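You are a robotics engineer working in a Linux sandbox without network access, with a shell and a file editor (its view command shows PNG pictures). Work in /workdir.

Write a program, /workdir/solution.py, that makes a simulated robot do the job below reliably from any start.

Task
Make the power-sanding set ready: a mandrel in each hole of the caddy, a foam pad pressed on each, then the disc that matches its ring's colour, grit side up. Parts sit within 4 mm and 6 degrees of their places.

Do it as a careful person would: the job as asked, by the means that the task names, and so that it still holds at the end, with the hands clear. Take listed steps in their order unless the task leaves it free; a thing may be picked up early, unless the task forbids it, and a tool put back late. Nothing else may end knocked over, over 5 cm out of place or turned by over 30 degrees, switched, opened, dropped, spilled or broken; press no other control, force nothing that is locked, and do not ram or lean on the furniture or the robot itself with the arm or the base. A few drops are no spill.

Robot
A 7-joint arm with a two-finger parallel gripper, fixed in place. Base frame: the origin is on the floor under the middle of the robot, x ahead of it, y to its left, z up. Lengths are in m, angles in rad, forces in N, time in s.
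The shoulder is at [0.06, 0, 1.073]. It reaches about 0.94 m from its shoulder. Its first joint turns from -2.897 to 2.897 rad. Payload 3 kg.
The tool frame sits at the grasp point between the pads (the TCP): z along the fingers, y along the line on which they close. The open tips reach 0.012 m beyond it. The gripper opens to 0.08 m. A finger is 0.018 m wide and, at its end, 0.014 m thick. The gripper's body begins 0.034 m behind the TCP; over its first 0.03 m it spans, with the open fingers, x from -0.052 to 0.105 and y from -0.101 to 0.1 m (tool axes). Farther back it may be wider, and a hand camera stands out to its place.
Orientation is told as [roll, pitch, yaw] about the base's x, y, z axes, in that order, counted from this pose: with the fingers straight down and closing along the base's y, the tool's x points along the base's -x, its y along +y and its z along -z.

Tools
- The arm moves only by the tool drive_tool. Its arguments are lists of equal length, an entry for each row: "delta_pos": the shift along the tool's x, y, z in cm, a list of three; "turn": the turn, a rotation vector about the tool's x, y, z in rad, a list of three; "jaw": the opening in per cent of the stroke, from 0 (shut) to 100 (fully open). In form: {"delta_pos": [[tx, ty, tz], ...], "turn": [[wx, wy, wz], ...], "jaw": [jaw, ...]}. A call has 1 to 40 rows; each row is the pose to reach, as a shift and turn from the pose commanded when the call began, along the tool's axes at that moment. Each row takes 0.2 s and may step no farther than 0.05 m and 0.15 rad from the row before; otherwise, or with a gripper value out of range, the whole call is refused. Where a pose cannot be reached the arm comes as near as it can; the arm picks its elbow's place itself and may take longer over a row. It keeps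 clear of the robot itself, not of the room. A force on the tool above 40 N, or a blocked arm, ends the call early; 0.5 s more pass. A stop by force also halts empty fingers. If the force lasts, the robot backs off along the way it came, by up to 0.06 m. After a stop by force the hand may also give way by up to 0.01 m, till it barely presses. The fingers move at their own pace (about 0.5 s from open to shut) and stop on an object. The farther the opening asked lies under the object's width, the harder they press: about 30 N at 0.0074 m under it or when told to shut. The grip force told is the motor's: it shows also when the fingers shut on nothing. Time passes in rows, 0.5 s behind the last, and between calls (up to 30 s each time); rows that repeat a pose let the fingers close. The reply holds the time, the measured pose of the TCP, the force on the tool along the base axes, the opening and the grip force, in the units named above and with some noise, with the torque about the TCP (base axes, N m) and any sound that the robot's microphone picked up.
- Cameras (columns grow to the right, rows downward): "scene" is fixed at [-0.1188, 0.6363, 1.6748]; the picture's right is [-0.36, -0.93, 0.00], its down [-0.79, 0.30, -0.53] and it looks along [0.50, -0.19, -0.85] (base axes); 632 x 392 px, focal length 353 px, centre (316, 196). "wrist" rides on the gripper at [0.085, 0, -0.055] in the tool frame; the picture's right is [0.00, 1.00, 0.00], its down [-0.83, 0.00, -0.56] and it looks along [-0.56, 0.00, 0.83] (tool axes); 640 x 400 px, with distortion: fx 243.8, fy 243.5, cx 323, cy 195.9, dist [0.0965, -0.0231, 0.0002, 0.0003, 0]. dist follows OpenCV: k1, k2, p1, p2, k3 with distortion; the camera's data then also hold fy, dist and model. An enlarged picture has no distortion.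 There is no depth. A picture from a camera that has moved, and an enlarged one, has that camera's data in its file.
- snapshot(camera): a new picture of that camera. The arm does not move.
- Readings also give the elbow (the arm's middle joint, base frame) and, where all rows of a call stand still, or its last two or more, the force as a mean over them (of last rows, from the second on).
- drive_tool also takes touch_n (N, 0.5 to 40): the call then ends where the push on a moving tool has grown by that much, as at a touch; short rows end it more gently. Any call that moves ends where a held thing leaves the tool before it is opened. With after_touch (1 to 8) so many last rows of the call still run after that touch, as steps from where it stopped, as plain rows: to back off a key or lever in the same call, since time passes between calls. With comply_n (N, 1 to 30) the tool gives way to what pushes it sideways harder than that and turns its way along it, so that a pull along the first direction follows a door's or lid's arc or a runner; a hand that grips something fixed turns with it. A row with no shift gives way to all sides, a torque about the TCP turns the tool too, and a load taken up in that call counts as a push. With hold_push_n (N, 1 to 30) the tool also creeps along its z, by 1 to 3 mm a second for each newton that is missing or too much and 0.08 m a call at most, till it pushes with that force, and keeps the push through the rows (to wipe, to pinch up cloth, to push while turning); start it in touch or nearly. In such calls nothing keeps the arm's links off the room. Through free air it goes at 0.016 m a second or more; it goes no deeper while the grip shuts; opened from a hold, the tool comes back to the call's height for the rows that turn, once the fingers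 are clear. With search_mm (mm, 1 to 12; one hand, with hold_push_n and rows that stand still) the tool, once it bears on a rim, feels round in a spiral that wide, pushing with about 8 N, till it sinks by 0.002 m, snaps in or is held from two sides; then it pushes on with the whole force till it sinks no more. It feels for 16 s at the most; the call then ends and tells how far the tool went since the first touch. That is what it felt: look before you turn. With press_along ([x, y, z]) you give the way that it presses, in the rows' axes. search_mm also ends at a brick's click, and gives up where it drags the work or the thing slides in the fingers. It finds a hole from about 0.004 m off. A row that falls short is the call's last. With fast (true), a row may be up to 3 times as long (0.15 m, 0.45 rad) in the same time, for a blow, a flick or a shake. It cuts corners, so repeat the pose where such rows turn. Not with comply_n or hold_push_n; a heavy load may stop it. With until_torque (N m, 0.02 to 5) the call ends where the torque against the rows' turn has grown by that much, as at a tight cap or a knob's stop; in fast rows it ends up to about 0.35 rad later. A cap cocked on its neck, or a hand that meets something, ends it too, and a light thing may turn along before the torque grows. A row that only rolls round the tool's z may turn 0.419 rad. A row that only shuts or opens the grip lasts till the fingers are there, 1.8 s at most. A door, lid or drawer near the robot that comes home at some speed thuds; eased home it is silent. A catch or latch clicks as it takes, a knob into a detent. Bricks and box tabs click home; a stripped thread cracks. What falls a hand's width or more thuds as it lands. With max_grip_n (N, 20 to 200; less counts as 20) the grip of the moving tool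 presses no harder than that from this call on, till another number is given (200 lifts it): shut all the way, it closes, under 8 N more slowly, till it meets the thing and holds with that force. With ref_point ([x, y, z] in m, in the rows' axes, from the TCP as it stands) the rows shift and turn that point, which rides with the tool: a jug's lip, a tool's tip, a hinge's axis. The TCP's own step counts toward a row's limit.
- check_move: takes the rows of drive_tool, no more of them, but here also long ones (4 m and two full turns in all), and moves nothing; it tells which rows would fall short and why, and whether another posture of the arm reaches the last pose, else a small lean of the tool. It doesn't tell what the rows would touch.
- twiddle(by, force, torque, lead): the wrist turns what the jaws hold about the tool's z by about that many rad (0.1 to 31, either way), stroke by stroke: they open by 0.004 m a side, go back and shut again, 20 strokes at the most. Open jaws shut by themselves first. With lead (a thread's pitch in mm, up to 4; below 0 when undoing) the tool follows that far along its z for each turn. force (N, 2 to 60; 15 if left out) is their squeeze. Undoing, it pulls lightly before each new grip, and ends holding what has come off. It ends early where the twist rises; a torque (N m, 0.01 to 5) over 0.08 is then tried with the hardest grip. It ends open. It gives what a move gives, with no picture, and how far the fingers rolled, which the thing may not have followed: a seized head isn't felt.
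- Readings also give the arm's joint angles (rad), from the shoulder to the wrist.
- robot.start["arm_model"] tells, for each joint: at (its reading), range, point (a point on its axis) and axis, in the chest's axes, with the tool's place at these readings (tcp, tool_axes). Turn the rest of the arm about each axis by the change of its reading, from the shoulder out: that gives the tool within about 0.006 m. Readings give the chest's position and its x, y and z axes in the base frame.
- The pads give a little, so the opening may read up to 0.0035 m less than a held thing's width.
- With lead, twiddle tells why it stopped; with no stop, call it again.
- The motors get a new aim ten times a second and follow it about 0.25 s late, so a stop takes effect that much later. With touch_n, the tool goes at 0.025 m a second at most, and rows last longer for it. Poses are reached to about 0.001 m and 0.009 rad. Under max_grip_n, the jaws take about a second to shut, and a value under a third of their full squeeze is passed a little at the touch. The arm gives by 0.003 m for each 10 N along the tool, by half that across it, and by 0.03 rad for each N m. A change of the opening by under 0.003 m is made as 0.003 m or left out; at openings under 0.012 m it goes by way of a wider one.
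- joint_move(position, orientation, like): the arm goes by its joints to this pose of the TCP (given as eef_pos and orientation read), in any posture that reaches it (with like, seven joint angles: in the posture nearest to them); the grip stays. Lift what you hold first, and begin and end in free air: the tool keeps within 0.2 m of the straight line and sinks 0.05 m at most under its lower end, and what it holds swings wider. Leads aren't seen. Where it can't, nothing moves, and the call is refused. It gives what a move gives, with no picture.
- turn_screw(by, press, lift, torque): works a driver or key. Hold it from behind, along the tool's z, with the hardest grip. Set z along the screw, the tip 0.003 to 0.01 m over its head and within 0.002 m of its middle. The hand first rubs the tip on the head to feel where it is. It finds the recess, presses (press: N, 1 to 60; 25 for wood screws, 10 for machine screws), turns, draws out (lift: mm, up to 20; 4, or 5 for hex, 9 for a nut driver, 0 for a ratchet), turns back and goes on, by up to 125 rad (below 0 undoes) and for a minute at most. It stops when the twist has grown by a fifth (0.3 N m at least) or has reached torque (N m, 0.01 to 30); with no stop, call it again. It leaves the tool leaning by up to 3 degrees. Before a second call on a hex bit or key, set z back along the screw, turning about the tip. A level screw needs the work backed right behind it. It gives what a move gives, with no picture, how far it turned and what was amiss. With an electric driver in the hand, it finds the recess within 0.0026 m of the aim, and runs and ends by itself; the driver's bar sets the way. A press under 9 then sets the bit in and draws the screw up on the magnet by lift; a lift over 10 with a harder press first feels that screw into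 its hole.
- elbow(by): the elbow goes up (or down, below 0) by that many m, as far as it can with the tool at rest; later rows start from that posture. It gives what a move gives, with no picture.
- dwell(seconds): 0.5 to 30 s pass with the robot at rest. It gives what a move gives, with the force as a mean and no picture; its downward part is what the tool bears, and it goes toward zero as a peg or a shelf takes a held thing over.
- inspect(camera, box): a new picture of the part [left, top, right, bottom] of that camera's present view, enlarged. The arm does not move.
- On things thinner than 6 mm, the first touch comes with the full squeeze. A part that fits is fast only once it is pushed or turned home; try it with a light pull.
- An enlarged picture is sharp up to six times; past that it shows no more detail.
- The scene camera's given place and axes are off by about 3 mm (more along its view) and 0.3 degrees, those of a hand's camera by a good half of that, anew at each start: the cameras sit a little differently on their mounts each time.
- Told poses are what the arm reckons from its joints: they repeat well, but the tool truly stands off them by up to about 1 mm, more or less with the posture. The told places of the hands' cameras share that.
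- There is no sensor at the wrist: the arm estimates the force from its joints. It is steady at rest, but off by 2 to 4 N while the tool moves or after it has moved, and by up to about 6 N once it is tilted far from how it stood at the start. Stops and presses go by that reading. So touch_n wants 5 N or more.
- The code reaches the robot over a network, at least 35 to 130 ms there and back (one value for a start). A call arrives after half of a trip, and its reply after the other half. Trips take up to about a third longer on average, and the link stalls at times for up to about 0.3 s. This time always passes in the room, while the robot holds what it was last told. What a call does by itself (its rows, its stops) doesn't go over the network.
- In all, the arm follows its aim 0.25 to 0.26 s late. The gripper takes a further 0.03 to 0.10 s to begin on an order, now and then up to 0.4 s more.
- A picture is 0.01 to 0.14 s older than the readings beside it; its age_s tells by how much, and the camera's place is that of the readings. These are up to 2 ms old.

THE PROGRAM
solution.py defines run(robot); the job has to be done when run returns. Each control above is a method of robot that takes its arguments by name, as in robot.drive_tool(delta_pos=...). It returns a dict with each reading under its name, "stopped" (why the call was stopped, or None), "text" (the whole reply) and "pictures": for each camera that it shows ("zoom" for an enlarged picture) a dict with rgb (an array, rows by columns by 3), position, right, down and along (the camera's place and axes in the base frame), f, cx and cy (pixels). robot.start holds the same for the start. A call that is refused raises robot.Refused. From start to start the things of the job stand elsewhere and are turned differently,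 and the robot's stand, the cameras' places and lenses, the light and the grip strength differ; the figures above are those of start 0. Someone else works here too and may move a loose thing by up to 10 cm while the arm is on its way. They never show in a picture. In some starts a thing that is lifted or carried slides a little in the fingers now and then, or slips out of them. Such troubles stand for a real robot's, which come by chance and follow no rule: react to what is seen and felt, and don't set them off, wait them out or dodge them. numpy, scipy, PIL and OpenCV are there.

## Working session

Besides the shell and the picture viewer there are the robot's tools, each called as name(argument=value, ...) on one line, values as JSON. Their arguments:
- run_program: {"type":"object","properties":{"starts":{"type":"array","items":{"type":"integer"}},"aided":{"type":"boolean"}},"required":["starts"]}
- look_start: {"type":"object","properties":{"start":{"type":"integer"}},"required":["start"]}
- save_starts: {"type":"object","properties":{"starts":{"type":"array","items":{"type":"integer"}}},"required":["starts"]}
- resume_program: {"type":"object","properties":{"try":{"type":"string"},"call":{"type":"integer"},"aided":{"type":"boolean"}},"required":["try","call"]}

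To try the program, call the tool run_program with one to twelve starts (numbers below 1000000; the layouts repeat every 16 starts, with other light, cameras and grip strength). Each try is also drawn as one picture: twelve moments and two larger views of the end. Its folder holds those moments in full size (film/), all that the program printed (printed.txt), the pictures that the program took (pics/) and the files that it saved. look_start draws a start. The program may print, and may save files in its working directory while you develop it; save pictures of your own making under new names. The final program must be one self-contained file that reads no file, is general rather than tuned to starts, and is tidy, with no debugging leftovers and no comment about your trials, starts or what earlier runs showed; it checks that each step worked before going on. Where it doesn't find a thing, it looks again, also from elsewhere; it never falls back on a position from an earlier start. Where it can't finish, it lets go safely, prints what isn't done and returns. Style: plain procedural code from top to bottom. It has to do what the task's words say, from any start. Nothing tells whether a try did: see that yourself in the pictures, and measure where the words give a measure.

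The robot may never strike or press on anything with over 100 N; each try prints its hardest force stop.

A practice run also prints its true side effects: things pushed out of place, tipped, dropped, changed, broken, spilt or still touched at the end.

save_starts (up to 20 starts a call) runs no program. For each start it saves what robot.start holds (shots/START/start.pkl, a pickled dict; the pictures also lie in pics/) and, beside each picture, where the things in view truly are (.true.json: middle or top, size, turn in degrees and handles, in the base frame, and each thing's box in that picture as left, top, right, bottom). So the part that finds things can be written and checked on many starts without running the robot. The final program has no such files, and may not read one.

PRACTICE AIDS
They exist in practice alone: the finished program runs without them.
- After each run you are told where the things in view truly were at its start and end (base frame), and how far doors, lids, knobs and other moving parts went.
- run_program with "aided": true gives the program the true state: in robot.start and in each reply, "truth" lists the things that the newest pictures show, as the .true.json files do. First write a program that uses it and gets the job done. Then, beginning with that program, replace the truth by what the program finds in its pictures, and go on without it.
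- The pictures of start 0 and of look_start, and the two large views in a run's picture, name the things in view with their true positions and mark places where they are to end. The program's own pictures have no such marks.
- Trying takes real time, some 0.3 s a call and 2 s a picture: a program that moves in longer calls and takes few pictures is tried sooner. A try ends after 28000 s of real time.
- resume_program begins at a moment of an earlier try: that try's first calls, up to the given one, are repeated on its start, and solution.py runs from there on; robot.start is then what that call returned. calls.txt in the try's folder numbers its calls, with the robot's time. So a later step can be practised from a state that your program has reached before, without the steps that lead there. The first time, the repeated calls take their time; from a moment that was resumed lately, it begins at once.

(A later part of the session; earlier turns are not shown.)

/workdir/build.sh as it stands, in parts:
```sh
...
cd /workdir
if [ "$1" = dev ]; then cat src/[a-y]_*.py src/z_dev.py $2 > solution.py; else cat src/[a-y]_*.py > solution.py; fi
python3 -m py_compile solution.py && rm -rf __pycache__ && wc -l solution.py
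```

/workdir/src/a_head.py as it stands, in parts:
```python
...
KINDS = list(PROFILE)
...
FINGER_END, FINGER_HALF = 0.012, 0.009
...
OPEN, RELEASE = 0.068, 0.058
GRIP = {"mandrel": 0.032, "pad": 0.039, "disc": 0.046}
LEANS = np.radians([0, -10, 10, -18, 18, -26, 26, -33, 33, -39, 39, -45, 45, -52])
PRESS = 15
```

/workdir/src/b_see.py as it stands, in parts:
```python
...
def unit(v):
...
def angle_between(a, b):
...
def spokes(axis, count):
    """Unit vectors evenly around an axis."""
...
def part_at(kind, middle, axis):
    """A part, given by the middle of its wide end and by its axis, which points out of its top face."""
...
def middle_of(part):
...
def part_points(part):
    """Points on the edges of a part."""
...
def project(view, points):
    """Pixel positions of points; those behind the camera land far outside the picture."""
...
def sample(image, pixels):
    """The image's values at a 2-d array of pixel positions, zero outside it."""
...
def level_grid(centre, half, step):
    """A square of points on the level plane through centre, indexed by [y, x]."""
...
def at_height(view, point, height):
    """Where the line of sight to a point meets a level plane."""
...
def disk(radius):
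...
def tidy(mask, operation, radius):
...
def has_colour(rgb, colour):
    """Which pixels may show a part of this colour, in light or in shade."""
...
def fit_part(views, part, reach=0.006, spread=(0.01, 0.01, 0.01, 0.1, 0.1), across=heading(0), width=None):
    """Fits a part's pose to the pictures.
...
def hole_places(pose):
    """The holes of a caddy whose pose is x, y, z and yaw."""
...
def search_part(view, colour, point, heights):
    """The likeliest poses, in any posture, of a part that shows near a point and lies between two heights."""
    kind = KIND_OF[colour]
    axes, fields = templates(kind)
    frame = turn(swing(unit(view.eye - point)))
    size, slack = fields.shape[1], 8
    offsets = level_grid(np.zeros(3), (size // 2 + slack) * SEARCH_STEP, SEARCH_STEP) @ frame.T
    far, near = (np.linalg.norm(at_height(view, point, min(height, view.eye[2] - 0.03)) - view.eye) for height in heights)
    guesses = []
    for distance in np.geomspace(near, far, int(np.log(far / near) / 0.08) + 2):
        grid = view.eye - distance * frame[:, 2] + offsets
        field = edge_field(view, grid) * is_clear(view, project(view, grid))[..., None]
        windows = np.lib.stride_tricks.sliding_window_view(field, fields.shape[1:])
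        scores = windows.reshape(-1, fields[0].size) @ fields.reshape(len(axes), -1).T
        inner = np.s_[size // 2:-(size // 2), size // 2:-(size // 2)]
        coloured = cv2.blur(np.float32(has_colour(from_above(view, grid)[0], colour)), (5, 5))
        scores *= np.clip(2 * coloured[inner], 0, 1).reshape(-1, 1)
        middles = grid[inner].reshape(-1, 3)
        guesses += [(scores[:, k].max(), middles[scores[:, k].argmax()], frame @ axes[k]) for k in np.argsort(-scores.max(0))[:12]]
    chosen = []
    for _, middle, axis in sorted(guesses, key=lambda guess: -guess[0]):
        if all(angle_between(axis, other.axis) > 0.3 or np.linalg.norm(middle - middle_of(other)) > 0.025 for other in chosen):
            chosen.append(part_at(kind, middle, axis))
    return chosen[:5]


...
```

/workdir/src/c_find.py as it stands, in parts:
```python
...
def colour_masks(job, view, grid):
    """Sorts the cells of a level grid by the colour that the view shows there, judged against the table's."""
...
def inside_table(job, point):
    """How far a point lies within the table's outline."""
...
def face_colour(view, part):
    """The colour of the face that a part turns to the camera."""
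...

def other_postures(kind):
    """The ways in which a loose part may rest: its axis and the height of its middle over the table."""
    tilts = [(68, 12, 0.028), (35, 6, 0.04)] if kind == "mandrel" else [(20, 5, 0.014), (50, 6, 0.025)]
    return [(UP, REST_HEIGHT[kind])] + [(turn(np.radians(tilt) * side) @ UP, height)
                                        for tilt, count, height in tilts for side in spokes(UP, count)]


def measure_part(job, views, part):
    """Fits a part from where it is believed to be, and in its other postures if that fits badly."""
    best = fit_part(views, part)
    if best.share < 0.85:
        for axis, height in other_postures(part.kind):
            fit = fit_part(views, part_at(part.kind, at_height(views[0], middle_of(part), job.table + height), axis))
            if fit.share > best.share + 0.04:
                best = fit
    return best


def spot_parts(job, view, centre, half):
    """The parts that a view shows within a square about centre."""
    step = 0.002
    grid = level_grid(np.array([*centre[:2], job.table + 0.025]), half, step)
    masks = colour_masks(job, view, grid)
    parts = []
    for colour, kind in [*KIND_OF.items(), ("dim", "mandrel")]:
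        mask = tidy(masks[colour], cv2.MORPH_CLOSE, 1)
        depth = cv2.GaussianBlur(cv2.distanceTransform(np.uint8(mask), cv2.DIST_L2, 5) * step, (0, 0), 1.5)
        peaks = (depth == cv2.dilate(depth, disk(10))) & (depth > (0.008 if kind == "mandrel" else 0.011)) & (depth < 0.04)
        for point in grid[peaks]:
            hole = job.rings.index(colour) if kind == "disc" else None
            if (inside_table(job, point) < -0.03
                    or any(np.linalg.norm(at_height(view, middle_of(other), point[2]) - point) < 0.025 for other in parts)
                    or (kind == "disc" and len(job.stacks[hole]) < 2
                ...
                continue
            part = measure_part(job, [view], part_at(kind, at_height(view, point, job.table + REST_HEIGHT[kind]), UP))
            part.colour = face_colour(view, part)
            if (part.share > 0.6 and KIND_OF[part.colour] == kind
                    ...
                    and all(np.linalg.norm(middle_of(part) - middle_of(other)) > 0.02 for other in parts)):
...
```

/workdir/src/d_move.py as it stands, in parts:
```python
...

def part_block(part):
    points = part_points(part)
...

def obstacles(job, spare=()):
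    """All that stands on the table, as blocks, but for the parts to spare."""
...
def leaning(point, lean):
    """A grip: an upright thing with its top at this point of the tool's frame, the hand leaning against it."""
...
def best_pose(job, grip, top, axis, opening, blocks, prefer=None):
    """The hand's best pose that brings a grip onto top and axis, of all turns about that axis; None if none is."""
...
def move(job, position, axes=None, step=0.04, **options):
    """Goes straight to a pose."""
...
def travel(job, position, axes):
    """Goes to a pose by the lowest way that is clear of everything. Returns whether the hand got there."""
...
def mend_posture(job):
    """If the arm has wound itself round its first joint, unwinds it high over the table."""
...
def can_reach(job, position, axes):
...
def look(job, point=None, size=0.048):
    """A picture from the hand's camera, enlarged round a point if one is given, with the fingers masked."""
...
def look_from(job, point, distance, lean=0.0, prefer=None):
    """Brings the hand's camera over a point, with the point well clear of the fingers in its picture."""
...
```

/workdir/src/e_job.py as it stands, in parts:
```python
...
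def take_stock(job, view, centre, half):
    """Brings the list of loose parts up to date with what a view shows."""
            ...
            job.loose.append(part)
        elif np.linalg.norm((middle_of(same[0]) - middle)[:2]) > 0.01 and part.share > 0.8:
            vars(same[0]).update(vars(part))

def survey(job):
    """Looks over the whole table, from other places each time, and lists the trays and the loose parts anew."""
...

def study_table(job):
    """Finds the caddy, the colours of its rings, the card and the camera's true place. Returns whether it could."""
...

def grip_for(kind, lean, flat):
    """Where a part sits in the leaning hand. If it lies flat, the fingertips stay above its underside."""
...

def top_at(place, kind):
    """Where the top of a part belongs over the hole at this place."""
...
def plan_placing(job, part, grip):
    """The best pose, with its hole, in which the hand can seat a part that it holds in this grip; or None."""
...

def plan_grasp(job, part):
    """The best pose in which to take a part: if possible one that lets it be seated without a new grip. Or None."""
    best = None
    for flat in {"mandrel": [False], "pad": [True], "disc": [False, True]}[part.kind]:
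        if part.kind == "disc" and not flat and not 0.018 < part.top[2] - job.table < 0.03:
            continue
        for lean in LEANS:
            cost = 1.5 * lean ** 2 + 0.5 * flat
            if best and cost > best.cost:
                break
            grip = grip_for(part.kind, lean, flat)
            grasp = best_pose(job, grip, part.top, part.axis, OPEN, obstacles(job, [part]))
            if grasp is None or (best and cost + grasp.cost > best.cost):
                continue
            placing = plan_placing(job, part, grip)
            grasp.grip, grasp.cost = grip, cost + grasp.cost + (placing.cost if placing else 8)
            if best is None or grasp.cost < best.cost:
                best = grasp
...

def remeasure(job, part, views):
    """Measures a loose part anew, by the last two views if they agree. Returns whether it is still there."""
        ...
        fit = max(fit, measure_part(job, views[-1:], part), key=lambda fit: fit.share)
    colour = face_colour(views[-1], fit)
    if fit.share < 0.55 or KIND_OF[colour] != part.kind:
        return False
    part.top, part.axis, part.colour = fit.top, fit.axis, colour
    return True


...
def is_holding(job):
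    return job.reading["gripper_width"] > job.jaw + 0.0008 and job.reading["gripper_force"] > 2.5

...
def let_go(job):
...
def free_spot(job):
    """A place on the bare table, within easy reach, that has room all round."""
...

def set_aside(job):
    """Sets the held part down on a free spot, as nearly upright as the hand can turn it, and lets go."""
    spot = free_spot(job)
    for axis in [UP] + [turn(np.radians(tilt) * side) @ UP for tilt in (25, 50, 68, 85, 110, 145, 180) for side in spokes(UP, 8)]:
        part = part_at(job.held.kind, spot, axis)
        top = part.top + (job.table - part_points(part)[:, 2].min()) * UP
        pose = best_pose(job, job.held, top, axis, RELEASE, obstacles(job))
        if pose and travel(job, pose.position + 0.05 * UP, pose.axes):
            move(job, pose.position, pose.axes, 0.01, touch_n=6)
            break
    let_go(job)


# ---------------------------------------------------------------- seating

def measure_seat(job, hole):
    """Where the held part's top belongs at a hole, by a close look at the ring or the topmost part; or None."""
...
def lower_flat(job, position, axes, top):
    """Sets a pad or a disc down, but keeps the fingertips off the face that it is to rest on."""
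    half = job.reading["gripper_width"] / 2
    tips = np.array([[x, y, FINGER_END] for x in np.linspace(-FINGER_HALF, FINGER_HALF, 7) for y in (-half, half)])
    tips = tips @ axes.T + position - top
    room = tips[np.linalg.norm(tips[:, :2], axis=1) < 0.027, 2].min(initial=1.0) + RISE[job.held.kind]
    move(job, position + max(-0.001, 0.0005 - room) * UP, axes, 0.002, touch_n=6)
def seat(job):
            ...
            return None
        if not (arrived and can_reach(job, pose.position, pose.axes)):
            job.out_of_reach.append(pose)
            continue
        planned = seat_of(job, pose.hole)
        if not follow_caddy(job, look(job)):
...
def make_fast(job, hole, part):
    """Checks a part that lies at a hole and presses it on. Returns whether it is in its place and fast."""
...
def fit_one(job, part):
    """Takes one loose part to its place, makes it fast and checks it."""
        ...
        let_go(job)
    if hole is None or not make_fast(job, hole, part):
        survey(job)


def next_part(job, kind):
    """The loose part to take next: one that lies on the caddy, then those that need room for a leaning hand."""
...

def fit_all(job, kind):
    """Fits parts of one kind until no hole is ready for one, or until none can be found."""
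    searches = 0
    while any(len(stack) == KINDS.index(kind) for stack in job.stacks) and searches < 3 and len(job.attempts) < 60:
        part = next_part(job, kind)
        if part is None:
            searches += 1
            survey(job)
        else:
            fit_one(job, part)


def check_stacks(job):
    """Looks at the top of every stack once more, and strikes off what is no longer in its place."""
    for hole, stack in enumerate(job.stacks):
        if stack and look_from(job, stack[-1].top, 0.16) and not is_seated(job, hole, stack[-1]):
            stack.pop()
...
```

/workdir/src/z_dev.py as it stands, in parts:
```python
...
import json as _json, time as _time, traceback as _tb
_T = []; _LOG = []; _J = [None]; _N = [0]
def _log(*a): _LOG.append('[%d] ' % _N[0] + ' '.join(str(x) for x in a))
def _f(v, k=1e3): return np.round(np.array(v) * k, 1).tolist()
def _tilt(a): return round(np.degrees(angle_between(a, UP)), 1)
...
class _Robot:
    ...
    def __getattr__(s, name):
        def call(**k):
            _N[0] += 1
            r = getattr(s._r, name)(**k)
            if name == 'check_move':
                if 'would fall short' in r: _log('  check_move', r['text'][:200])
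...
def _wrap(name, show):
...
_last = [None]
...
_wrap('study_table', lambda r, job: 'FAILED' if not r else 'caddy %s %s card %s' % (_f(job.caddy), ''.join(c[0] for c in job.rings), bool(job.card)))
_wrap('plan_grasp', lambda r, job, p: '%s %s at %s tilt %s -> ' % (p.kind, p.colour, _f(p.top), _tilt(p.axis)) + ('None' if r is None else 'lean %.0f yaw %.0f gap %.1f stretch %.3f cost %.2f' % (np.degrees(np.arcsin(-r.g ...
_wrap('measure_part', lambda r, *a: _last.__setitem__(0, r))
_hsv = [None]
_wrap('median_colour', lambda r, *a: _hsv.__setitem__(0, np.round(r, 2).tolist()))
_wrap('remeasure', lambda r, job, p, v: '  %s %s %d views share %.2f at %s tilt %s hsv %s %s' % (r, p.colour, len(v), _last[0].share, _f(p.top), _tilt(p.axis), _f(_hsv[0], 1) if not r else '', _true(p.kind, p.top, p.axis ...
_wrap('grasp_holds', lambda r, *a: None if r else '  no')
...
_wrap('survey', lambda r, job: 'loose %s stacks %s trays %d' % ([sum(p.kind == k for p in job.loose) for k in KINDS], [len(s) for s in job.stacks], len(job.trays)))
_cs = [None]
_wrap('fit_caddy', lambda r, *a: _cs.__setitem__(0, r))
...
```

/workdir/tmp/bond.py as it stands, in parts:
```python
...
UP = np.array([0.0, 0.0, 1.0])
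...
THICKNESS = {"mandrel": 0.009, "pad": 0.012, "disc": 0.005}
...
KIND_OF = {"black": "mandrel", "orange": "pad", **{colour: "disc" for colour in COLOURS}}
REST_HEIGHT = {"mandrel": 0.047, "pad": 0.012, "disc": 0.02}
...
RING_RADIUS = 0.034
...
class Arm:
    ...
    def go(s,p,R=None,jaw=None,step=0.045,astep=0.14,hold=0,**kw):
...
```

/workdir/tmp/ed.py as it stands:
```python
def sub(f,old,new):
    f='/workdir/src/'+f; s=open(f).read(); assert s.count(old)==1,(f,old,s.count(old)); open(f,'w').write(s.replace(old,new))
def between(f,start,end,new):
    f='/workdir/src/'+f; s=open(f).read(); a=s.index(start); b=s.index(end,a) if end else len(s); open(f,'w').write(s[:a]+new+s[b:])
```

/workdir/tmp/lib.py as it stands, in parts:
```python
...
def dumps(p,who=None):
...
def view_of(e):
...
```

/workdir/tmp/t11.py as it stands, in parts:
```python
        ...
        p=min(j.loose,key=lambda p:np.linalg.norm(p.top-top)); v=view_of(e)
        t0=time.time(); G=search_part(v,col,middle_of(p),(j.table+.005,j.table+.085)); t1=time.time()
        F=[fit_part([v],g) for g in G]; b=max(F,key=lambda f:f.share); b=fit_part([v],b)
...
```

```bash
cd /workdir/tmp && python3 - <<'E'
from ed import *
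sub('b_see.py','size, slack = fields.shape[1], 8','size, slack = fields.shape[1], 12')
sub('b_see.py','other.axis) > 0.3 or','other.axis) > 0.25 or')
sub('b_see.py','return chosen[:5]','return chosen[:7]')
between('c_find.py','def other_postures','def spot_parts','''def measure_part(job, views, part):
    """Fits a part from where it is believed to be, and searches all postures if that fits badly."""
    best = fit_part(views, part)
    if best.share < 0.85:
        guesses = search_part(views[-1], part.colour, middle_of(part), job.table + np.array([0.003, 0.085]))
        found = max((fit_part(views, guess) for guess in guesses), key=lambda fit: fit.share)
        sight = unit(views[-1].eye - middle_of(found))
        mirrored = found.axis - 2 * (found.axis @ sight) * sight
        for axis in (UP, found.axis, mirrored if part.kind == "mandrel" else -mirrored):
            fit = fit_part(views, part_at(part.kind, middle_of(found), axis))
            if fit.share > best.share + 0.04:
                best = fit
    return best


''')
sub('c_find.py','''            part = measure_part(job, [view], part_at(kind, at_height(view, point, job.table + REST_HEIGHT[kind]), UP))
''','''            part = part_at(kind, at_height(view, point, job.table + REST_HEIGHT[kind]), UP)
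            part.colour = "black" if colour == "dim" else colour
            part = measure_part(job, [view], part)
''')
E
python3 - <<'E'
s=open('t11.py').read()
a=s.index("        t0=time.time()"); b=s.index("        c=b.top")
s=s[:a]+"        t0=time.time(); b=measure_part(j,[v],p); t1=time.time(); b=fit_part([v],b); F=[]\n"+s[b:]
open('t11.py','w').write(s)
E
python3 t11.py 026; cat t8.py
```

```text
t102 388 orange 0.33 0.02 [] 0.92 tilt 1 (0, array([-0.56,  0.08, -1.04]))
t109 31 black 0.43 0.02 [] 1.00 tilt 1 (0, array([157.23, -35.55,  -0.56]))
t109 34 black 0.34 0.02 [] 0.55 tilt 65 (0, array([ 56.27, -58.52,  -9.15]))
t109 188 black 0.30 0.02 [] 1.00 tilt 0 (0, array([-65.58, 248.75, -13.38]))
t109 233 orange 0.26 0.02 [] 0.97 tilt 0 (0, array([-0.4 , -0.68, -0.62]))
t110 212 orange 0.27 0.02 [] 0.98 tilt 13 (13, array([-0.21,  0.54, -0.86]))
t111 30 black 0.34 0.02 [] 0.92 tilt 0 (0, array([ 0.42,  0.98, -0.38]))
t111 275 orange 0.30 0.02 [] 0.96 tilt 13 (13, array([ 0.95,  0.68, -0.41]))
t120 837 green 0.33 0.02 [] 0.83 tilt 65 (65, array([-0.14, -0.05, -1.01]))
t120 872 green 0.29 0.02 [] 0.89 tilt 65 (65, array([ 0.08, -0.28, -0.42]))
art4 30 black 0.35 0.02 [] 0.36 tilt 71 (0, array([82.59, 40.42, 36.24]))
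art4 217 black 0.37 0.02 [] 0.91 tilt 60 (60, array([ 0.71, -0.28, -0.52]))
art4 220 black 0.34 0.02 [] 0.44 tilt 71 (60, array([-64.14,   4.65, -27.09]))
art4 730 black 0.35 0.02 [] 0.91 tilt 60 (60, array([ 0.56, -0.14, -1.01]))
art5 392 orange 0.25 0.02 [] 0.51 tilt 87 (0, array([ -9.58, -50.38,  13.12]))
from lib import *
ims=[];lab=[]
TR={'mandrel': 'sanding mandrel', 'pad': 'foam pad', 'disc': 'abrasive disc'}
for d,T in truths():
    ws=sorted(glob.glob(d+'pics/*wrist.png'))
    cal=[make_view(load(f)) for f in ws[4:9]]
    pose,m,sh=fit_mount(cal,true_pose(T))
    rings,gain=read_rings(cal,pose)
    job=Record(rings=rings,caddy=pose,table=pose[2]-CADDY_HEIGHT,stacks=[[]]*6)
    vs=[make_view(load(f),gain,m) for f in ws[1:4]]
    for v in vs: v.clear[262:,:235]=0; v.clear[262:,405:]=0
    card=find_card(job,vs)
    for v in vs: hide(v,card_corners(card))
    job.outline=find_table(job,vs)
    job.loose=[]
    for v in vs: take_stock(job,v,v.eye,0.45)
    for p in job.loose:
        e=min(np.linalg.norm((middle_of(p)-t['centre'])[:2]) for t in T if t['name']==TR[p.kind])
        if e>0.022: print(d[-8:],'false',p.kind,middle_of(p)*1e3,'tilt %.0f share %.2f inside %.3f e %.3f'%(np.degrees(angle_between(p.axis,UP)),p.share,inside_table(job,middle_of(p)),e))
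    for t in T:
        L=[p for p in job.loose if TR[p.kind]==t['name']]
        if L and min(np.linalg.norm((middle_of(p)-t['centre'])[:2]) for p in L)>0.022:
            print(d[-8:],'missed',t['name'],t['centre'],t['tilt'],[np.round(median_colour(v,np.array(t['centre'])+(0.019*UP if 'man' in t['name'] else 0)+0.016*spokes(UP,24)),2).tolist() for v in vs if is_clear(v,project(v,np.array([[t['centre']]])))[0,0]])
```

```bash
cd /workdir/tmp && cat > t12.py <<'E'
from lib import *
from multiprocessing import Pool
cv2.setNumThreads(1)
TR={'mandrel': 'sanding mandrel', 'pad': 'foam pad', 'disc': 'abrasive disc'}
def one(d):
    E=list(dumps(os.path.basename(d))); E=[e for e in E if e['dir']==d+'/']
    k=[i for i,e in enumerate(E) if e['who']=='fit_one'][0]
    job=E[k]['job']; T=[]
    for e in E[:k]:
        for t in e['truth']:
            if not any(np.linalg.norm(np.array(t['centre'])-u['centre'])<.005 for u in T): T.append(t)
    job.loose=[]; t0=time.process_time(); out=[]
    for e in E[k-5:k]: v=view_of(e); take_stock(job,v,v.eye,.4)
    errs=[]
    cen=lambda p:p.top-p.axis*(.0235 if p.kind=='mandrel' else THICKNESS[p.kind]/2)
    for p in job.loose:
        t=min([t for t in T if t['name']==TR[p.kind]],key=lambda t:np.linalg.norm(cen(p)-t['centre'])); e=np.linalg.norm(cen(p)-t['centre']); tl=np.degrees(angle_between(p.axis,UP))
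        if e>0.02: out.append('false %s %s tilt %.0f share %.2f e %.0f'%(p.colour,np.int32(middle_of(p)*1e3),tl,p.share,e*1e3))
        else: errs.append((e*1e3,abs(tl-t['tilt'])))
    for t in T:
        L=[p for p in job.loose if TR[p.kind]==t['name']]
        if t['name'] in TR.values() and min([np.linalg.norm(cen(p)-t['centre']) for p in L]+[1])>0.02: out.append('MISSED %s %s %s'%(t['name'],t['centre'],t['tilt']))
    return '%s n=%d t=%.0f max %s med %s %s'%(d[-12:],len(T),time.process_time()-t0,np.max(errs,0).round(),np.median(errs,0).round(),'; '.join(out))
D=[d for p in sys.argv[1:] for d in sorted(glob.glob('/workdir/runs/%s*'%p)) if not d.endswith('024_start5')]
for r in Pool(os.cpu_count()).map(one,D): print(r)
E
nproc; OMP_NUM_THREADS=1 OPENBLAS_NUM_THREADS=1 python3 t12.py 024 026
```

```text
2
/024_start10 n=16 t=11 max [14. 10.] med [7. 3.] false black [261 629 782] tilt 2 share 0.86 e 90; false orange [686  93 738] tilt 1 share 0.94 e 126; false white [593 342 759] tilt 2 share 0.98 e 78; false black [310 610 828] tilt 78 share 0.70 e 145; false black [704 173 740] tilt 72 share 0.61 e 664; false orange [570 -32 728] tilt 9 share 0.91 e 21; MISSED foam pad [0.568, -0.022, 0.746] 0
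/024_start11 n=16 t=12 max [13.  9.] med [6. 2.] false black [194 699 774] tilt 45 share 0.83 e 24; false orange [607 114 750] tilt 1 share 0.91 e 86; false white [605 339 757] tilt 3 share 0.97 e 77; false black [312 615 811] tilt 78 share 0.73 e 108; false black [247 679 814] tilt 77 share 0.69 e 58; false black [292 888 739] tilt 55 share 0.90 e 237; false black [ 78 523 793] tilt 44 share 0.71 e 50; false black [ 36 562 746] tilt 41 share 0.72 e 74; false black [130 645 828] tilt 74 share 0.61 e 96; false black [164 713 747] tilt 74 share 0.75 e 38; false black [304 174 774] tilt 111 share 0.66 e 373; false black [367 103 758] tilt 110 share 0.73 e 466; false black [643 117 770] tilt 71 share 0.63 e 612; false black [709 277 742] tilt 66 share 0.61 e 579; false black [646 340 746] tilt 69 share 0.65 e 494; false black [700 169 768] tilt 73 share 0.66 e 620; MISSED sanding mandrel [0.199, 0.692, 0.772] 0
/024_start12 n=16 t=9 max [14.  4.] med [5. 2.] false black [446 599 780] tilt 2 share 0.88 e 165; false orange [664 129 749] tilt 1 share 0.89 e 86; false white [651 355 756] tilt 3 share 0.98 e 78; false black [384 612 826] tilt 71 share 0.70 e 103; false black [117 568 746] tilt 1 share 0.64 e 101; false black [710 131 742] tilt 70 share 0.65 e 599; false black [668  89 746] tilt 74 share 0.63 e 603
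s/024_start3 n=18 t=8 max [18. 84.] med [6. 3.] false white [665 413 758] tilt 3 share 0.96 e 79; false black [302 573 823] tilt 110 share 0.65 e 88; false black [336 612 814] tilt 49 share 0.68 e 37
s/024_start4 n=16 t=6 max [20. 27.] med [7. 3.] false black [456 555 786] tilt 2 share 0.87 e 84; false orange [740  52 745] tilt 6 share 0.92 e 79; false white [770 306 757] tilt 3 share 0.98 e 78; false black [259 577 765] tilt 80 share 0.61 e 85; false black [238 537 743] tilt 1 share 0.63 e 89; false black [301 596 831] tilt 77 share 0.63 e 108
s/024_start6 n=16 t=7 max [12.  4.] med [6. 2.] false black [304 770 770] tilt 33 share 0.98 e 159; false black [163 876 754] tilt 31 share 0.86 e 40; false orange [605 192 750] tilt 1 share 0.91 e 84; false white [591 417 757] tilt 3 share 0.96 e 78; false black [287 659 803] tilt 75 share 0.70 e 101; false black [167 882 744] tilt 48 share 0.95 e 53; false black [ 15 613 746] tilt 1 share 0.66 e 109; false black [649 192 742] tilt 69 share 0.61 e 611; false black [706 252 740] tilt 70 share 0.63 e 619; MISSED sanding mandrel [0.16, 0.854, 0.763] 0
s/024_start7 n=16 t=11 max [ 9. 11.] med [5. 3.] false black [318 782 779] tilt 3 share 0.79 e 192; false orange [635  81 752] tilt 2 share 0.84 e 71; false white [625 306 761] tilt 2 share 0.99 e 75; false black [152 434 764] tilt 98 share 0.60 e 37; false black [332 802 744] tilt 41 share 0.99 e 226; false black [109 384 826] tilt 108 share 0.61 e 90; MISSED foam pad [0.633, -0.021, 0.746] 0
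026_start102 n=16 t=8 max [14. 10.] med [7. 3.] false black [307 765 774] tilt 2 share 0.86 e 172; false orange [603 189 750] tilt 1 share 0.90 e 84; false white [591 414 757] tilt 2 share 0.96 e 76; false black [288 659 801] tilt 76 share 0.70 e 101; false black [171 881 743] tilt 30 share 0.98 e 53; false black [706 250 741] tilt 70 share 0.61 e 619; false black [647 190 742] tilt 73 share 0.65 e 610
026_start109 n=16 t=7 max [15.  5.] med [6. 1.] false orange [787 116 732] tilt 10 share 0.91 e 106; false white [699 377 757] tilt 3 share 0.96 e 77; false black [342 543 822] tilt 110 share 0.67 e 100; false black [437 813 746] tilt 36 share 0.96 e 194; false black [259 494 847] tilt 4 share 0.74 e 70; false black [142 598 746] tilt 1 share 0.66 e 85
026_start110 n=17 t=6 max [17. 36.] med [6. 3.] false white [ 812 -176  755] tilt 3 share 0.97 e 79; false black [692 320 819] tilt 6 share 0.68 e 38; false black [851 437 746] tilt 23 share 0.96 e 48; MISSED foam pad [0.721, -0.416, 0.746] 0
026_start111 n=16 t=6 max [11.  5.] med [6. 3.] false black [701 135 786] tilt 3 share 0.77 e 99; false black [473 219 746] tilt 34 share 0.91 e 47; false orange [ 572 -437  748] tilt 0 share 0.92 e 88; false white [ 763 -277  755] tilt 3 share 0.98 e 80; false white [876 571 778] tilt 46 share 0.82 e 869; false black [603 114 831] tilt 38 share 0.68 e 48; false black [627 261 825] tilt 82 share 0.68 e 63; false black [541 260 742] tilt 1 share 0.63 e 97; false black [653 270 748] tilt 79 share 0.60 e 38
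026_start113 n=16 t=9 max [8. 4.] med [6. 3.] false black [338 654 780] tilt 2 share 0.85 e 112; false orange [713   2 743] tilt 13 share 0.99 e 137; false white [662 270 756] tilt 3 share 0.99 e 76; false black [358 602 842] tilt 43 share 0.74 e 104; false black [124 344 759] tilt 109 share 0.69 e 111; false black [136 357 812] tilt 109 share 0.67 e 104; false black [418  62 793] tilt 106 share 0.60 e 432; false black [776 104 741] tilt 71 share 0.62 e 572; false black [730  61 745] tilt 74 share 0.61 e 567; MISSED foam pad [0.624, -0.1, 0.746] 0
026_start120 n=16 t=9 max [15. 10.] med [7. 2.] false black [371 351 740] tilt 34 share 0.82 e 34; false orange [777 -25 746] tilt 8 share 0.92 e 78; false white [764 242 760] tilt 2 share 0.99 e 77; false black [304 397 811] tilt 100 share 0.61 e 50; false black [522 694 748] tilt 44 share 1.00 e 192; false black [249 434 751] tilt 6 share 0.72 e 57; false black [ 865 -283  789] tilt 133 share 0.72 e 820; MISSED sanding mandrel [0.367, 0.348, 0.757] 68
s/026_start4 n=16 t=6 max [14.  9.] med [6. 3.] false black [456 560 778] tilt 41 share 0.86 e 95; false orange [738  50 750] tilt 1 share 0.83 e 75; false white [770 306 758] tilt 3 share 0.98 e 78; false black [335 519 763] tilt 95 share 0.60 e 46; false black [267 578 796] tilt 81 share 0.61 e 92; false black [239 537 739] tilt 1 share 0.61 e 92
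s/026_start5 n=16 t=7 max [12. 10.] med [7. 3.] false black [338 537 783] tilt 2 share 0.86 e 88; false orange [714 -14 745] tilt 15 share 0.95 e 88; false white [686 258 756] tilt 3 share 0.99 e 78; false black [132 339 755] tilt 111 share 0.74 e 151; false black [ 714 -233  803] tilt 106 share 0.62 e 841; false black [777  88 770] tilt 71 share 0.63 e 619; false black [ 756 -257  784] tilt 131 share 0.62 e 894; false black [742  46 750] tilt 74 share 0.61 e 620
```

```bash
cd /workdir/tmp && python3 - <<'E'
from ed import *
between('c_find.py','def measure_part',None,'''def fit_resting(job, views, part):
    """Fits a part, and marks the fit down if it sinks into the table or doesn't show the part's colour."""
    fit, view = fit_part(views, part), views[-1]
    sunk = job.table - part_points(fit)[:, 2].min() - 0.025 * np.linalg.norm(view.eye - fit.top)
    face = middle_of(fit) + np.linspace(0.004, 0.022, 4)[:, None, None] * spokes(fit.axis, 16)
    filled = has_colour(sample(view.rgb, project(view, face)), part.colour).mean()
    fit.colour, fit.share = part.colour, fit.share - 15 * max(sunk, 0) - max(0.7 - filled, 0)
    return fit


def measure_part(job, views, part):
    """Fits a part from where it is believed to be, and searches all postures if that fits badly."""
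    def fit_from(middle, axis):
        return fit_resting(job, views, Record(**vars(part_at(part.kind, middle, axis)), colour=part.colour))

    best = fit_resting(job, views, part)
    if best.share < 0.85:
        guesses = search_part(views[-1], part.colour, middle_of(part), job.table + np.array([0.003, 0.085]))
        found = max((fit_from(middle_of(guess), guess.axis) for guess in guesses), key=lambda fit: fit.share)
        middle, sight = middle_of(found), unit(views[-1].eye - middle_of(found))
        mirrored = found.axis - 2 * (found.axis @ sight) * sight
        for fit in (fit_from(at_height(views[-1], middle, job.table + REST_HEIGHT[part.kind]), UP), fit_from(middle, UP),
                    found, fit_from(middle, mirrored if part.kind == "mandrel" else -mirrored)):
            if fit.share > best.share + 0.04:
                best = fit
    return best


def spot_parts(job, view, centre, half):
    """The parts that a view shows within a square about centre."""
    step = 0.002
    grid = level_grid(np.array([*centre[:2], job.table + 0.025]), half, step)
    masks = colour_masks(job, view, grid)
    parts = []
    for colour, kind in [*KIND_OF.items(), ("dim", "mandrel")]:
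        mask = tidy(masks[colour], cv2.MORPH_CLOSE, 1)
        depth = cv2.GaussianBlur(cv2.distanceTransform(np.uint8(mask), cv2.DIST_L2, 5) * step, (0, 0), 1.5)
        peaks = (depth == cv2.dilate(depth, disk(10))) & (depth > (0.008 if kind == "mandrel" else 0.011)) & (depth < 0.04)
        for point in grid[peaks]:
            hole = job.rings.index(colour) if kind == "disc" else None
            if (inside_table(job, point) < -0.03
                    or any(np.linalg.norm(at_height(view, middle_of(other), point[2]) - point) < 0.025 for other in parts)
                    or (kind == "disc" and len(job.stacks[hole]) < 2
                        and np.linalg.norm(at_height(view, point, job.caddy[2]) - hole_places(job.caddy)[hole]) < RING_RADIUS)):
                continue
            part = part_at(kind, at_height(view, point, job.table + REST_HEIGHT[kind]), UP)
            part.colour = "black" if colour == "dim" else colour
            part = (fit_resting if colour == "dim" else measure_part)(job, [view], part)
            part.source = colour
            if (part.share > (0.75 if colour == "dim" else 0.6) and face_colour(view, part) == part.colour
                    and inside_table(job, middle_of(part)) > 0 and middle_of(part)[2] - job.table < 0.11
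                    and all(np.linalg.norm(middle_of(part) - middle_of(other)) > 0.02 for other in parts)):
                parts.append(part)
    return parts
''')
s=open('t12.py').read()
s=s.replace("    errs=[]\n","""    errs=[]
    for name in TR.values():
        n=sum(t['name']==name for t in T)
        for p in sorted([p for p in job.loose if TR[p.kind]==name and min(np.linalg.norm((p.top-t['centre'])[:2]) for t in T if t['name']==name)>.06],key=lambda p:-p.share)[:6-n]: p.extra=1
""").replace("        if e>0.02: out","        if hasattr(p,'extra') and p.share>.75 and tl<20: continue\n        if e>0.02: out").replace("'false %s %s tilt %.0f share %.2f e %.0f'%(p.colour,","'F %s %s t%.0f s%.2f e%.0f'%(p.source,")
open('t12.py','w').write(s)
E
OMP_NUM_THREADS=1 OPENBLAS_NUM_THREADS=1 python3 t12.py 024 026
```

```text
/024_start10 n=16 t=5 max [17. 12.] med [7. 3.] 
/024_start11 n=16 t=5 max [14. 10.] med [6. 2.] F black [302 173 771] t112 s0.65 e373; F orange [489  43 771] t14 s0.80 e21; MISSED foam pad [0.488, 0.037, 0.752] 14
/024_start12 n=16 t=4 max [15. 11.] med [7. 2.] 
s/024_start3 n=18 t=5 max [14. 11.] med [6. 3.] F black [323 651 778] t40 s0.73 e21; MISSED sanding mandrel [0.324, 0.644, 0.772] 0
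s/024_start4 n=16 t=4 max [16. 11.] med [6. 3.] F black [383 515 774] t27 s0.93 e21; MISSED sanding mandrel [0.387, 0.509, 0.772] 0
s/024_start6 n=16 t=4 max [14. 10.] med [6. 3.] F black [305 769 772] t33 s0.96 e159; F black [167 880 747] t62 s0.89 e50
s/024_start7 n=16 t=6 max [12. 20.] med [5. 3.] F black [318 782 779] t3 s0.79 e192; F black [152 435 765] t97 s0.60 e37; F black [331 799 749] t58 s0.90 e226; F black [111 370 794] t106 s0.66 e77; F black [307 163 764] t109 s0.63 e278; F black [217 379 804] t131 s0.60 e66
026_start102 n=16 t=4 max [15. 10.] med [7. 3.] F black [169 879 747] t62 s0.92 e50
026_start109 n=16 t=4 max [15. 11.] med [6. 3.] 
026_start110 n=17 t=4 max [17. 28.] med [6. 3.] 
026_start111 n=16 t=4 max [14. 10.] med [6. 3.] F white [876 571 777] t45 s0.83 e870
026_start113 n=16 t=4 max [14. 20.] med [6. 3.] F black [124 343 759] t110 s0.69 e111
026_start120 n=16 t=6 max [15. 11.] med [7. 2.] F black [514 686 764] t46 s0.90 e182; F black [ 865 -283  789] t133 s0.72 e819
s/026_start4 n=16 t=4 max [15. 11.] med [6. 3.] 
s/026_start5 n=16 t=5 max [14. 10.] med [7. 2.] F black [133 340 759] t111 s0.74 e149; F black [ 716 -235  802] t106 s0.62 e843; F black [ 756 -256  784] t131 s0.63 e894
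```

```bash
cd /workdir/tmp && python3 - <<'E'
from ed import *
sub('c_find.py','            part.source = colour\n','')
sub('c_find.py','''    fit.colour, fit.share = part.colour, fit.share - 15 * max(sunk, 0) - max(0.7 - filled, 0)
''','''    fit.colour, fit.share = part.colour, fit.share - 15 * max(sunk, 0) - max(0.7 - filled, 0)
    fit.trust = fit.share - np.linalg.norm(view.eye - fit.top)
''')
sub('e_job.py','''        elif np.linalg.norm((middle_of(same[0]) - middle)[:2]) > 0.01 and part.share > 0.8:
''','''        elif part.trust > same[0].trust or (np.linalg.norm((middle_of(same[0]) - middle)[:2]) > 0.02 and part.share > 0.8):
''')
sub('e_job.py','''    colour = face_colour(views[-1], fit)
    if fit.share < 0.55 or KIND_OF[colour] != part.kind:
        return False
    part.top, part.axis, part.colour = fit.top, fit.axis, colour
    return True
''','''    if fit.share < 0.6:
        return False
    vars(part).update(vars(fit))
    return True
''')
between('e_job.py','def grip_for','def top_at','''def grip_for(kind, lean, style):
    """Where a part sits in the leaning hand: deep, shallow, or flat with the fingertips above its underside."""
    if style != "flat":
        grip = leaning([0, 0, GRIP_DEPTH[kind] if style == "deep" else 0.01], lean)
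        depth = THICKNESS[kind] / 2
    else:
        grip = leaning([0.004 * np.sign(lean) if kind == "disc" else 0, 0, 0.008], lean)
        depth = (THICKNESS[kind] - (0.0022 if kind == "pad" else 0.001)
                 - (FINGER_END - grip.top[2]) * np.cos(lean) - (FINGER_HALF - abs(grip.top[0])) * abs(np.sin(lean)))
    return Record(kind=kind, top=grip.top + depth * grip.axis, axis=grip.axis)


def grips_for(job, part):
    """The grips that suit the way in which a part rests, each with its cost, the cheapest first."""
    tilt = angle_between(part.axis, UP)
    if 0.45 < tilt < np.pi - 0.45:
        styles, leans = ["deep", "shallow"], [*LEANS, *STEEP_LEANS]
    elif tilt < 0.45 and (part.kind == "mandrel" or (part.kind == "disc" and 0.018 < part.top[2] - job.table < 0.03)):
        styles, leans = ["deep", "flat"], LEANS
    else:
        styles, leans = ["flat"], LEANS
    grips = []
    for rank, style in enumerate(styles):
        for lean in leans:
            upright = grip_for(part.kind, lean, style)
            for grip in [upright, part_at(part.kind, middle_of(upright), -upright.axis)][:1 + (tilt > 1)]:
                grip.cost = 1.5 * angle_between(grip.axis, -UP) ** 2 + 0.5 * rank
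                if part_points(grip)[:, 2].min() > -0.031:
                    grips.append(grip)
    return sorted(grips, key=lambda grip: grip.cost)


''')
between('e_job.py','def plan_grasp','def remeasure','''def plan_grasp(job, part):
    """The best pose in which to take a part: if possible one that lets it be seated without a new grip. Or None."""
    best = None
    for grip in grips_for(job, part):
        if best and grip.cost > best.cost:
            break
        grasp = best_pose(job, grip, part.top, part.axis, OPEN, obstacles(job, [part]))
        if grasp is None or (best and grip.cost + grasp.cost > best.cost):
            continue
        placing = plan_placing(job, part, grip)
        grasp.grip, grasp.cost = grip, grip.cost + grasp.cost + (placing.cost if placing else 8)
        if best is None or grasp.cost < best.cost:
            best = grasp
    return best


''')
sub('e_job.py','''    return job.reading["gripper_width"] > job.jaw + 0.0008 and job.reading["gripper_force"] > 2.5''','''    return job.reading["gripper_force"] > 2''')
between('e_job.py','def set_aside','\n\n# ---------------------------------------------------------------- seating','''def set_aside(job):
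    """Sets the held part down on a free spot, as nearly upright as the hand can turn it, and lets go."""
    spot = free_spot(job) + 0.001 * UP
    points = np.vstack([part_points(job.held), fingertips(job)])
    grips = [leaning(np.zeros(3), lean) for lean in np.radians(np.arange(-60, 50, 2))]
    for grip in sorted(grips, key=lambda grip: angle_between(grip.axis, job.held.axis)):
        grip.top = points[np.argmin(points @ grip.axis)]
        pose = best_pose(job, grip, spot, UP, RELEASE, obstacles(job))
        if pose and pose.gap > 0 and travel(job, pose.position + 0.04 * UP, pose.axes):
            move(job, pose.position, pose.axes, 0.01, touch_n=6)
            break
        if not is_holding(job):
            break
    let_go(job)
''')
sub('e_job.py','''    half = job.reading["gripper_width"] / 2
    tips = np.array([[x, y, FINGER_END] for x in np.linspace(-FINGER_HALF, FINGER_HALF, 7) for y in (-half, half)])
    tips = tips @ axes.T + position - top
''','''    tips = fingertips(job) @ axes.T + position - top
''')
sub('d_move.py','def part_block','''def fingertips(job):
    """Points along the inner edges of the fingers' ends, in the tool's frame."""
    half = job.reading["gripper_width"] / 2
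    return np.array([[x, y, FINGER_END] for x in np.linspace(-FINGER_HALF, FINGER_HALF, 7) for y in (-half, half)])


def part_block''')
sub('e_job.py','''        if not (arrived and can_reach(job, pose.position, pose.axes)):
            job.out_of_reach.append(pose)
            continue
        planned''','''        if job.reading["stopped"]:
            continue
        if not (arrived and can_reach(job, pose.position, pose.axes)):
            job.out_of_reach.append(pose)
            continue
        planned''')
sub('e_job.py','''def study_table(job):''','''def look_round(job, point):
    """Looks for loose parts about a point, from nearby and from three sides."""
    mend_posture(job)
    for prefer in (-1.0, 0.9, 2.8):
        if look_from(job, np.array([*point[:2], job.caddy[2]]), 0.24, -0.15, prefer):
            take_stock(job, look(job), point, 0.25)


def study_table(job):''')
sub('e_job.py','''    if hole is None or not make_fast(job, hole, part):
        survey(job)
''','''    if hole is None or not make_fast(job, hole, part):
        look_round(job, job.position)
''')
between('e_job.py','def fit_all','def check_stacks','''def fit_all(job, kind):
    """Fits parts of one kind until no hole is ready for one, or until none can be found."""
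    searches = 0
    while any(len(stack) == KINDS.index(kind) for stack in job.stacks) and searches < 4 and len(job.attempts) < 80:
        part = next_part(job, kind)
        if part is not None:
            fit_one(job, part)
            continue
        if searches % 2:
            look_round(job, job.caddy[:3])
        else:
            survey(job)
        searches += 1


''')
sub('a_head.py','''PRESS = 15''','''STEEP_LEANS = np.radians([54, -60, 63, -70, 72, -80, 81, 90])
PRESS = 15''')
sub('a_head.py','''LEANS = np.radians([0,''','''GRIP_DEPTH = {"mandrel": 0.003, "pad": 0.006, "disc": 0.0065}
LEANS = np.radians([0,''')
# dev: drop injector and log
sub('z_dev.py','''            r = getattr(s._r, name)(**k)
''','''            if name == 'drive_tool' and _DROP and _J[0].held and is_holding(_J[0]) and len(k) == 3:
                way = np.linalg.norm(np.diff([[0, 0, 0]] + k['delta_pos'], axis=0), axis=1) / 100
                hits = np.flatnonzero(_rng.random(len(way)) < _DROP.get(_J[0].held.kind, 0) * (way + 0.004) * (way > 0.001))
                if len(hits):
                    n = hits[0]
                    k = dict(delta_pos=k['delta_pos'][:n + 1] + [k['delta_pos'][n]] * 3, turn=k['turn'][:n + 1] + [k['turn'][n]] * 3, jaw=k['jaw'][:n] + [80, 80] + k['jaw'][:1] * 2)
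                    r = s._r.drive_tool(**k); r['stopped'] = 'INJECTED DROP of %s' % _J[0].held.colour
                    _log('  STOP', r['stopped'], r['eef_pos'], r.get('heard'))
                    return r
            r = getattr(s._r, name)(**k)
''')
sub('z_dev.py','''_T = []; _LOG''','''_DROP = {}; _rng = np.random.default_rng()
_T = []; _LOG''')
sub('z_dev.py',"""np.degrees(np.arcsin(-r.grip.axis[0]))""","""np.degrees(np.arctan2(-r.grip.axis[0], -r.grip.axis[2]))""")
sub('z_dev.py',"""_cs = [None]""","""_wrap('look_round', lambda r, job, p: 'loose %s' % [sum(p.kind == k for p in job.loose) for k in KINDS])
_cs = [None]""")
sub('z_dev.py',""" hsv %s %s' % (r, p.colour, len(v), _last[0].share, _f(p.top), _tilt(p.axis), _f(_hsv[0], 1) if not r else '', """,""" %s' % (r, p.colour, len(v), _last[0].share, _f(p.top), _tilt(p.axis), """)
E
echo "_DROP.update(mandrel=0.8, pad=0.8, disc=0.8)" > drop.py; cd .. && ./build.sh dev tmp/drop.py
```

```text
1555 solution.py
```

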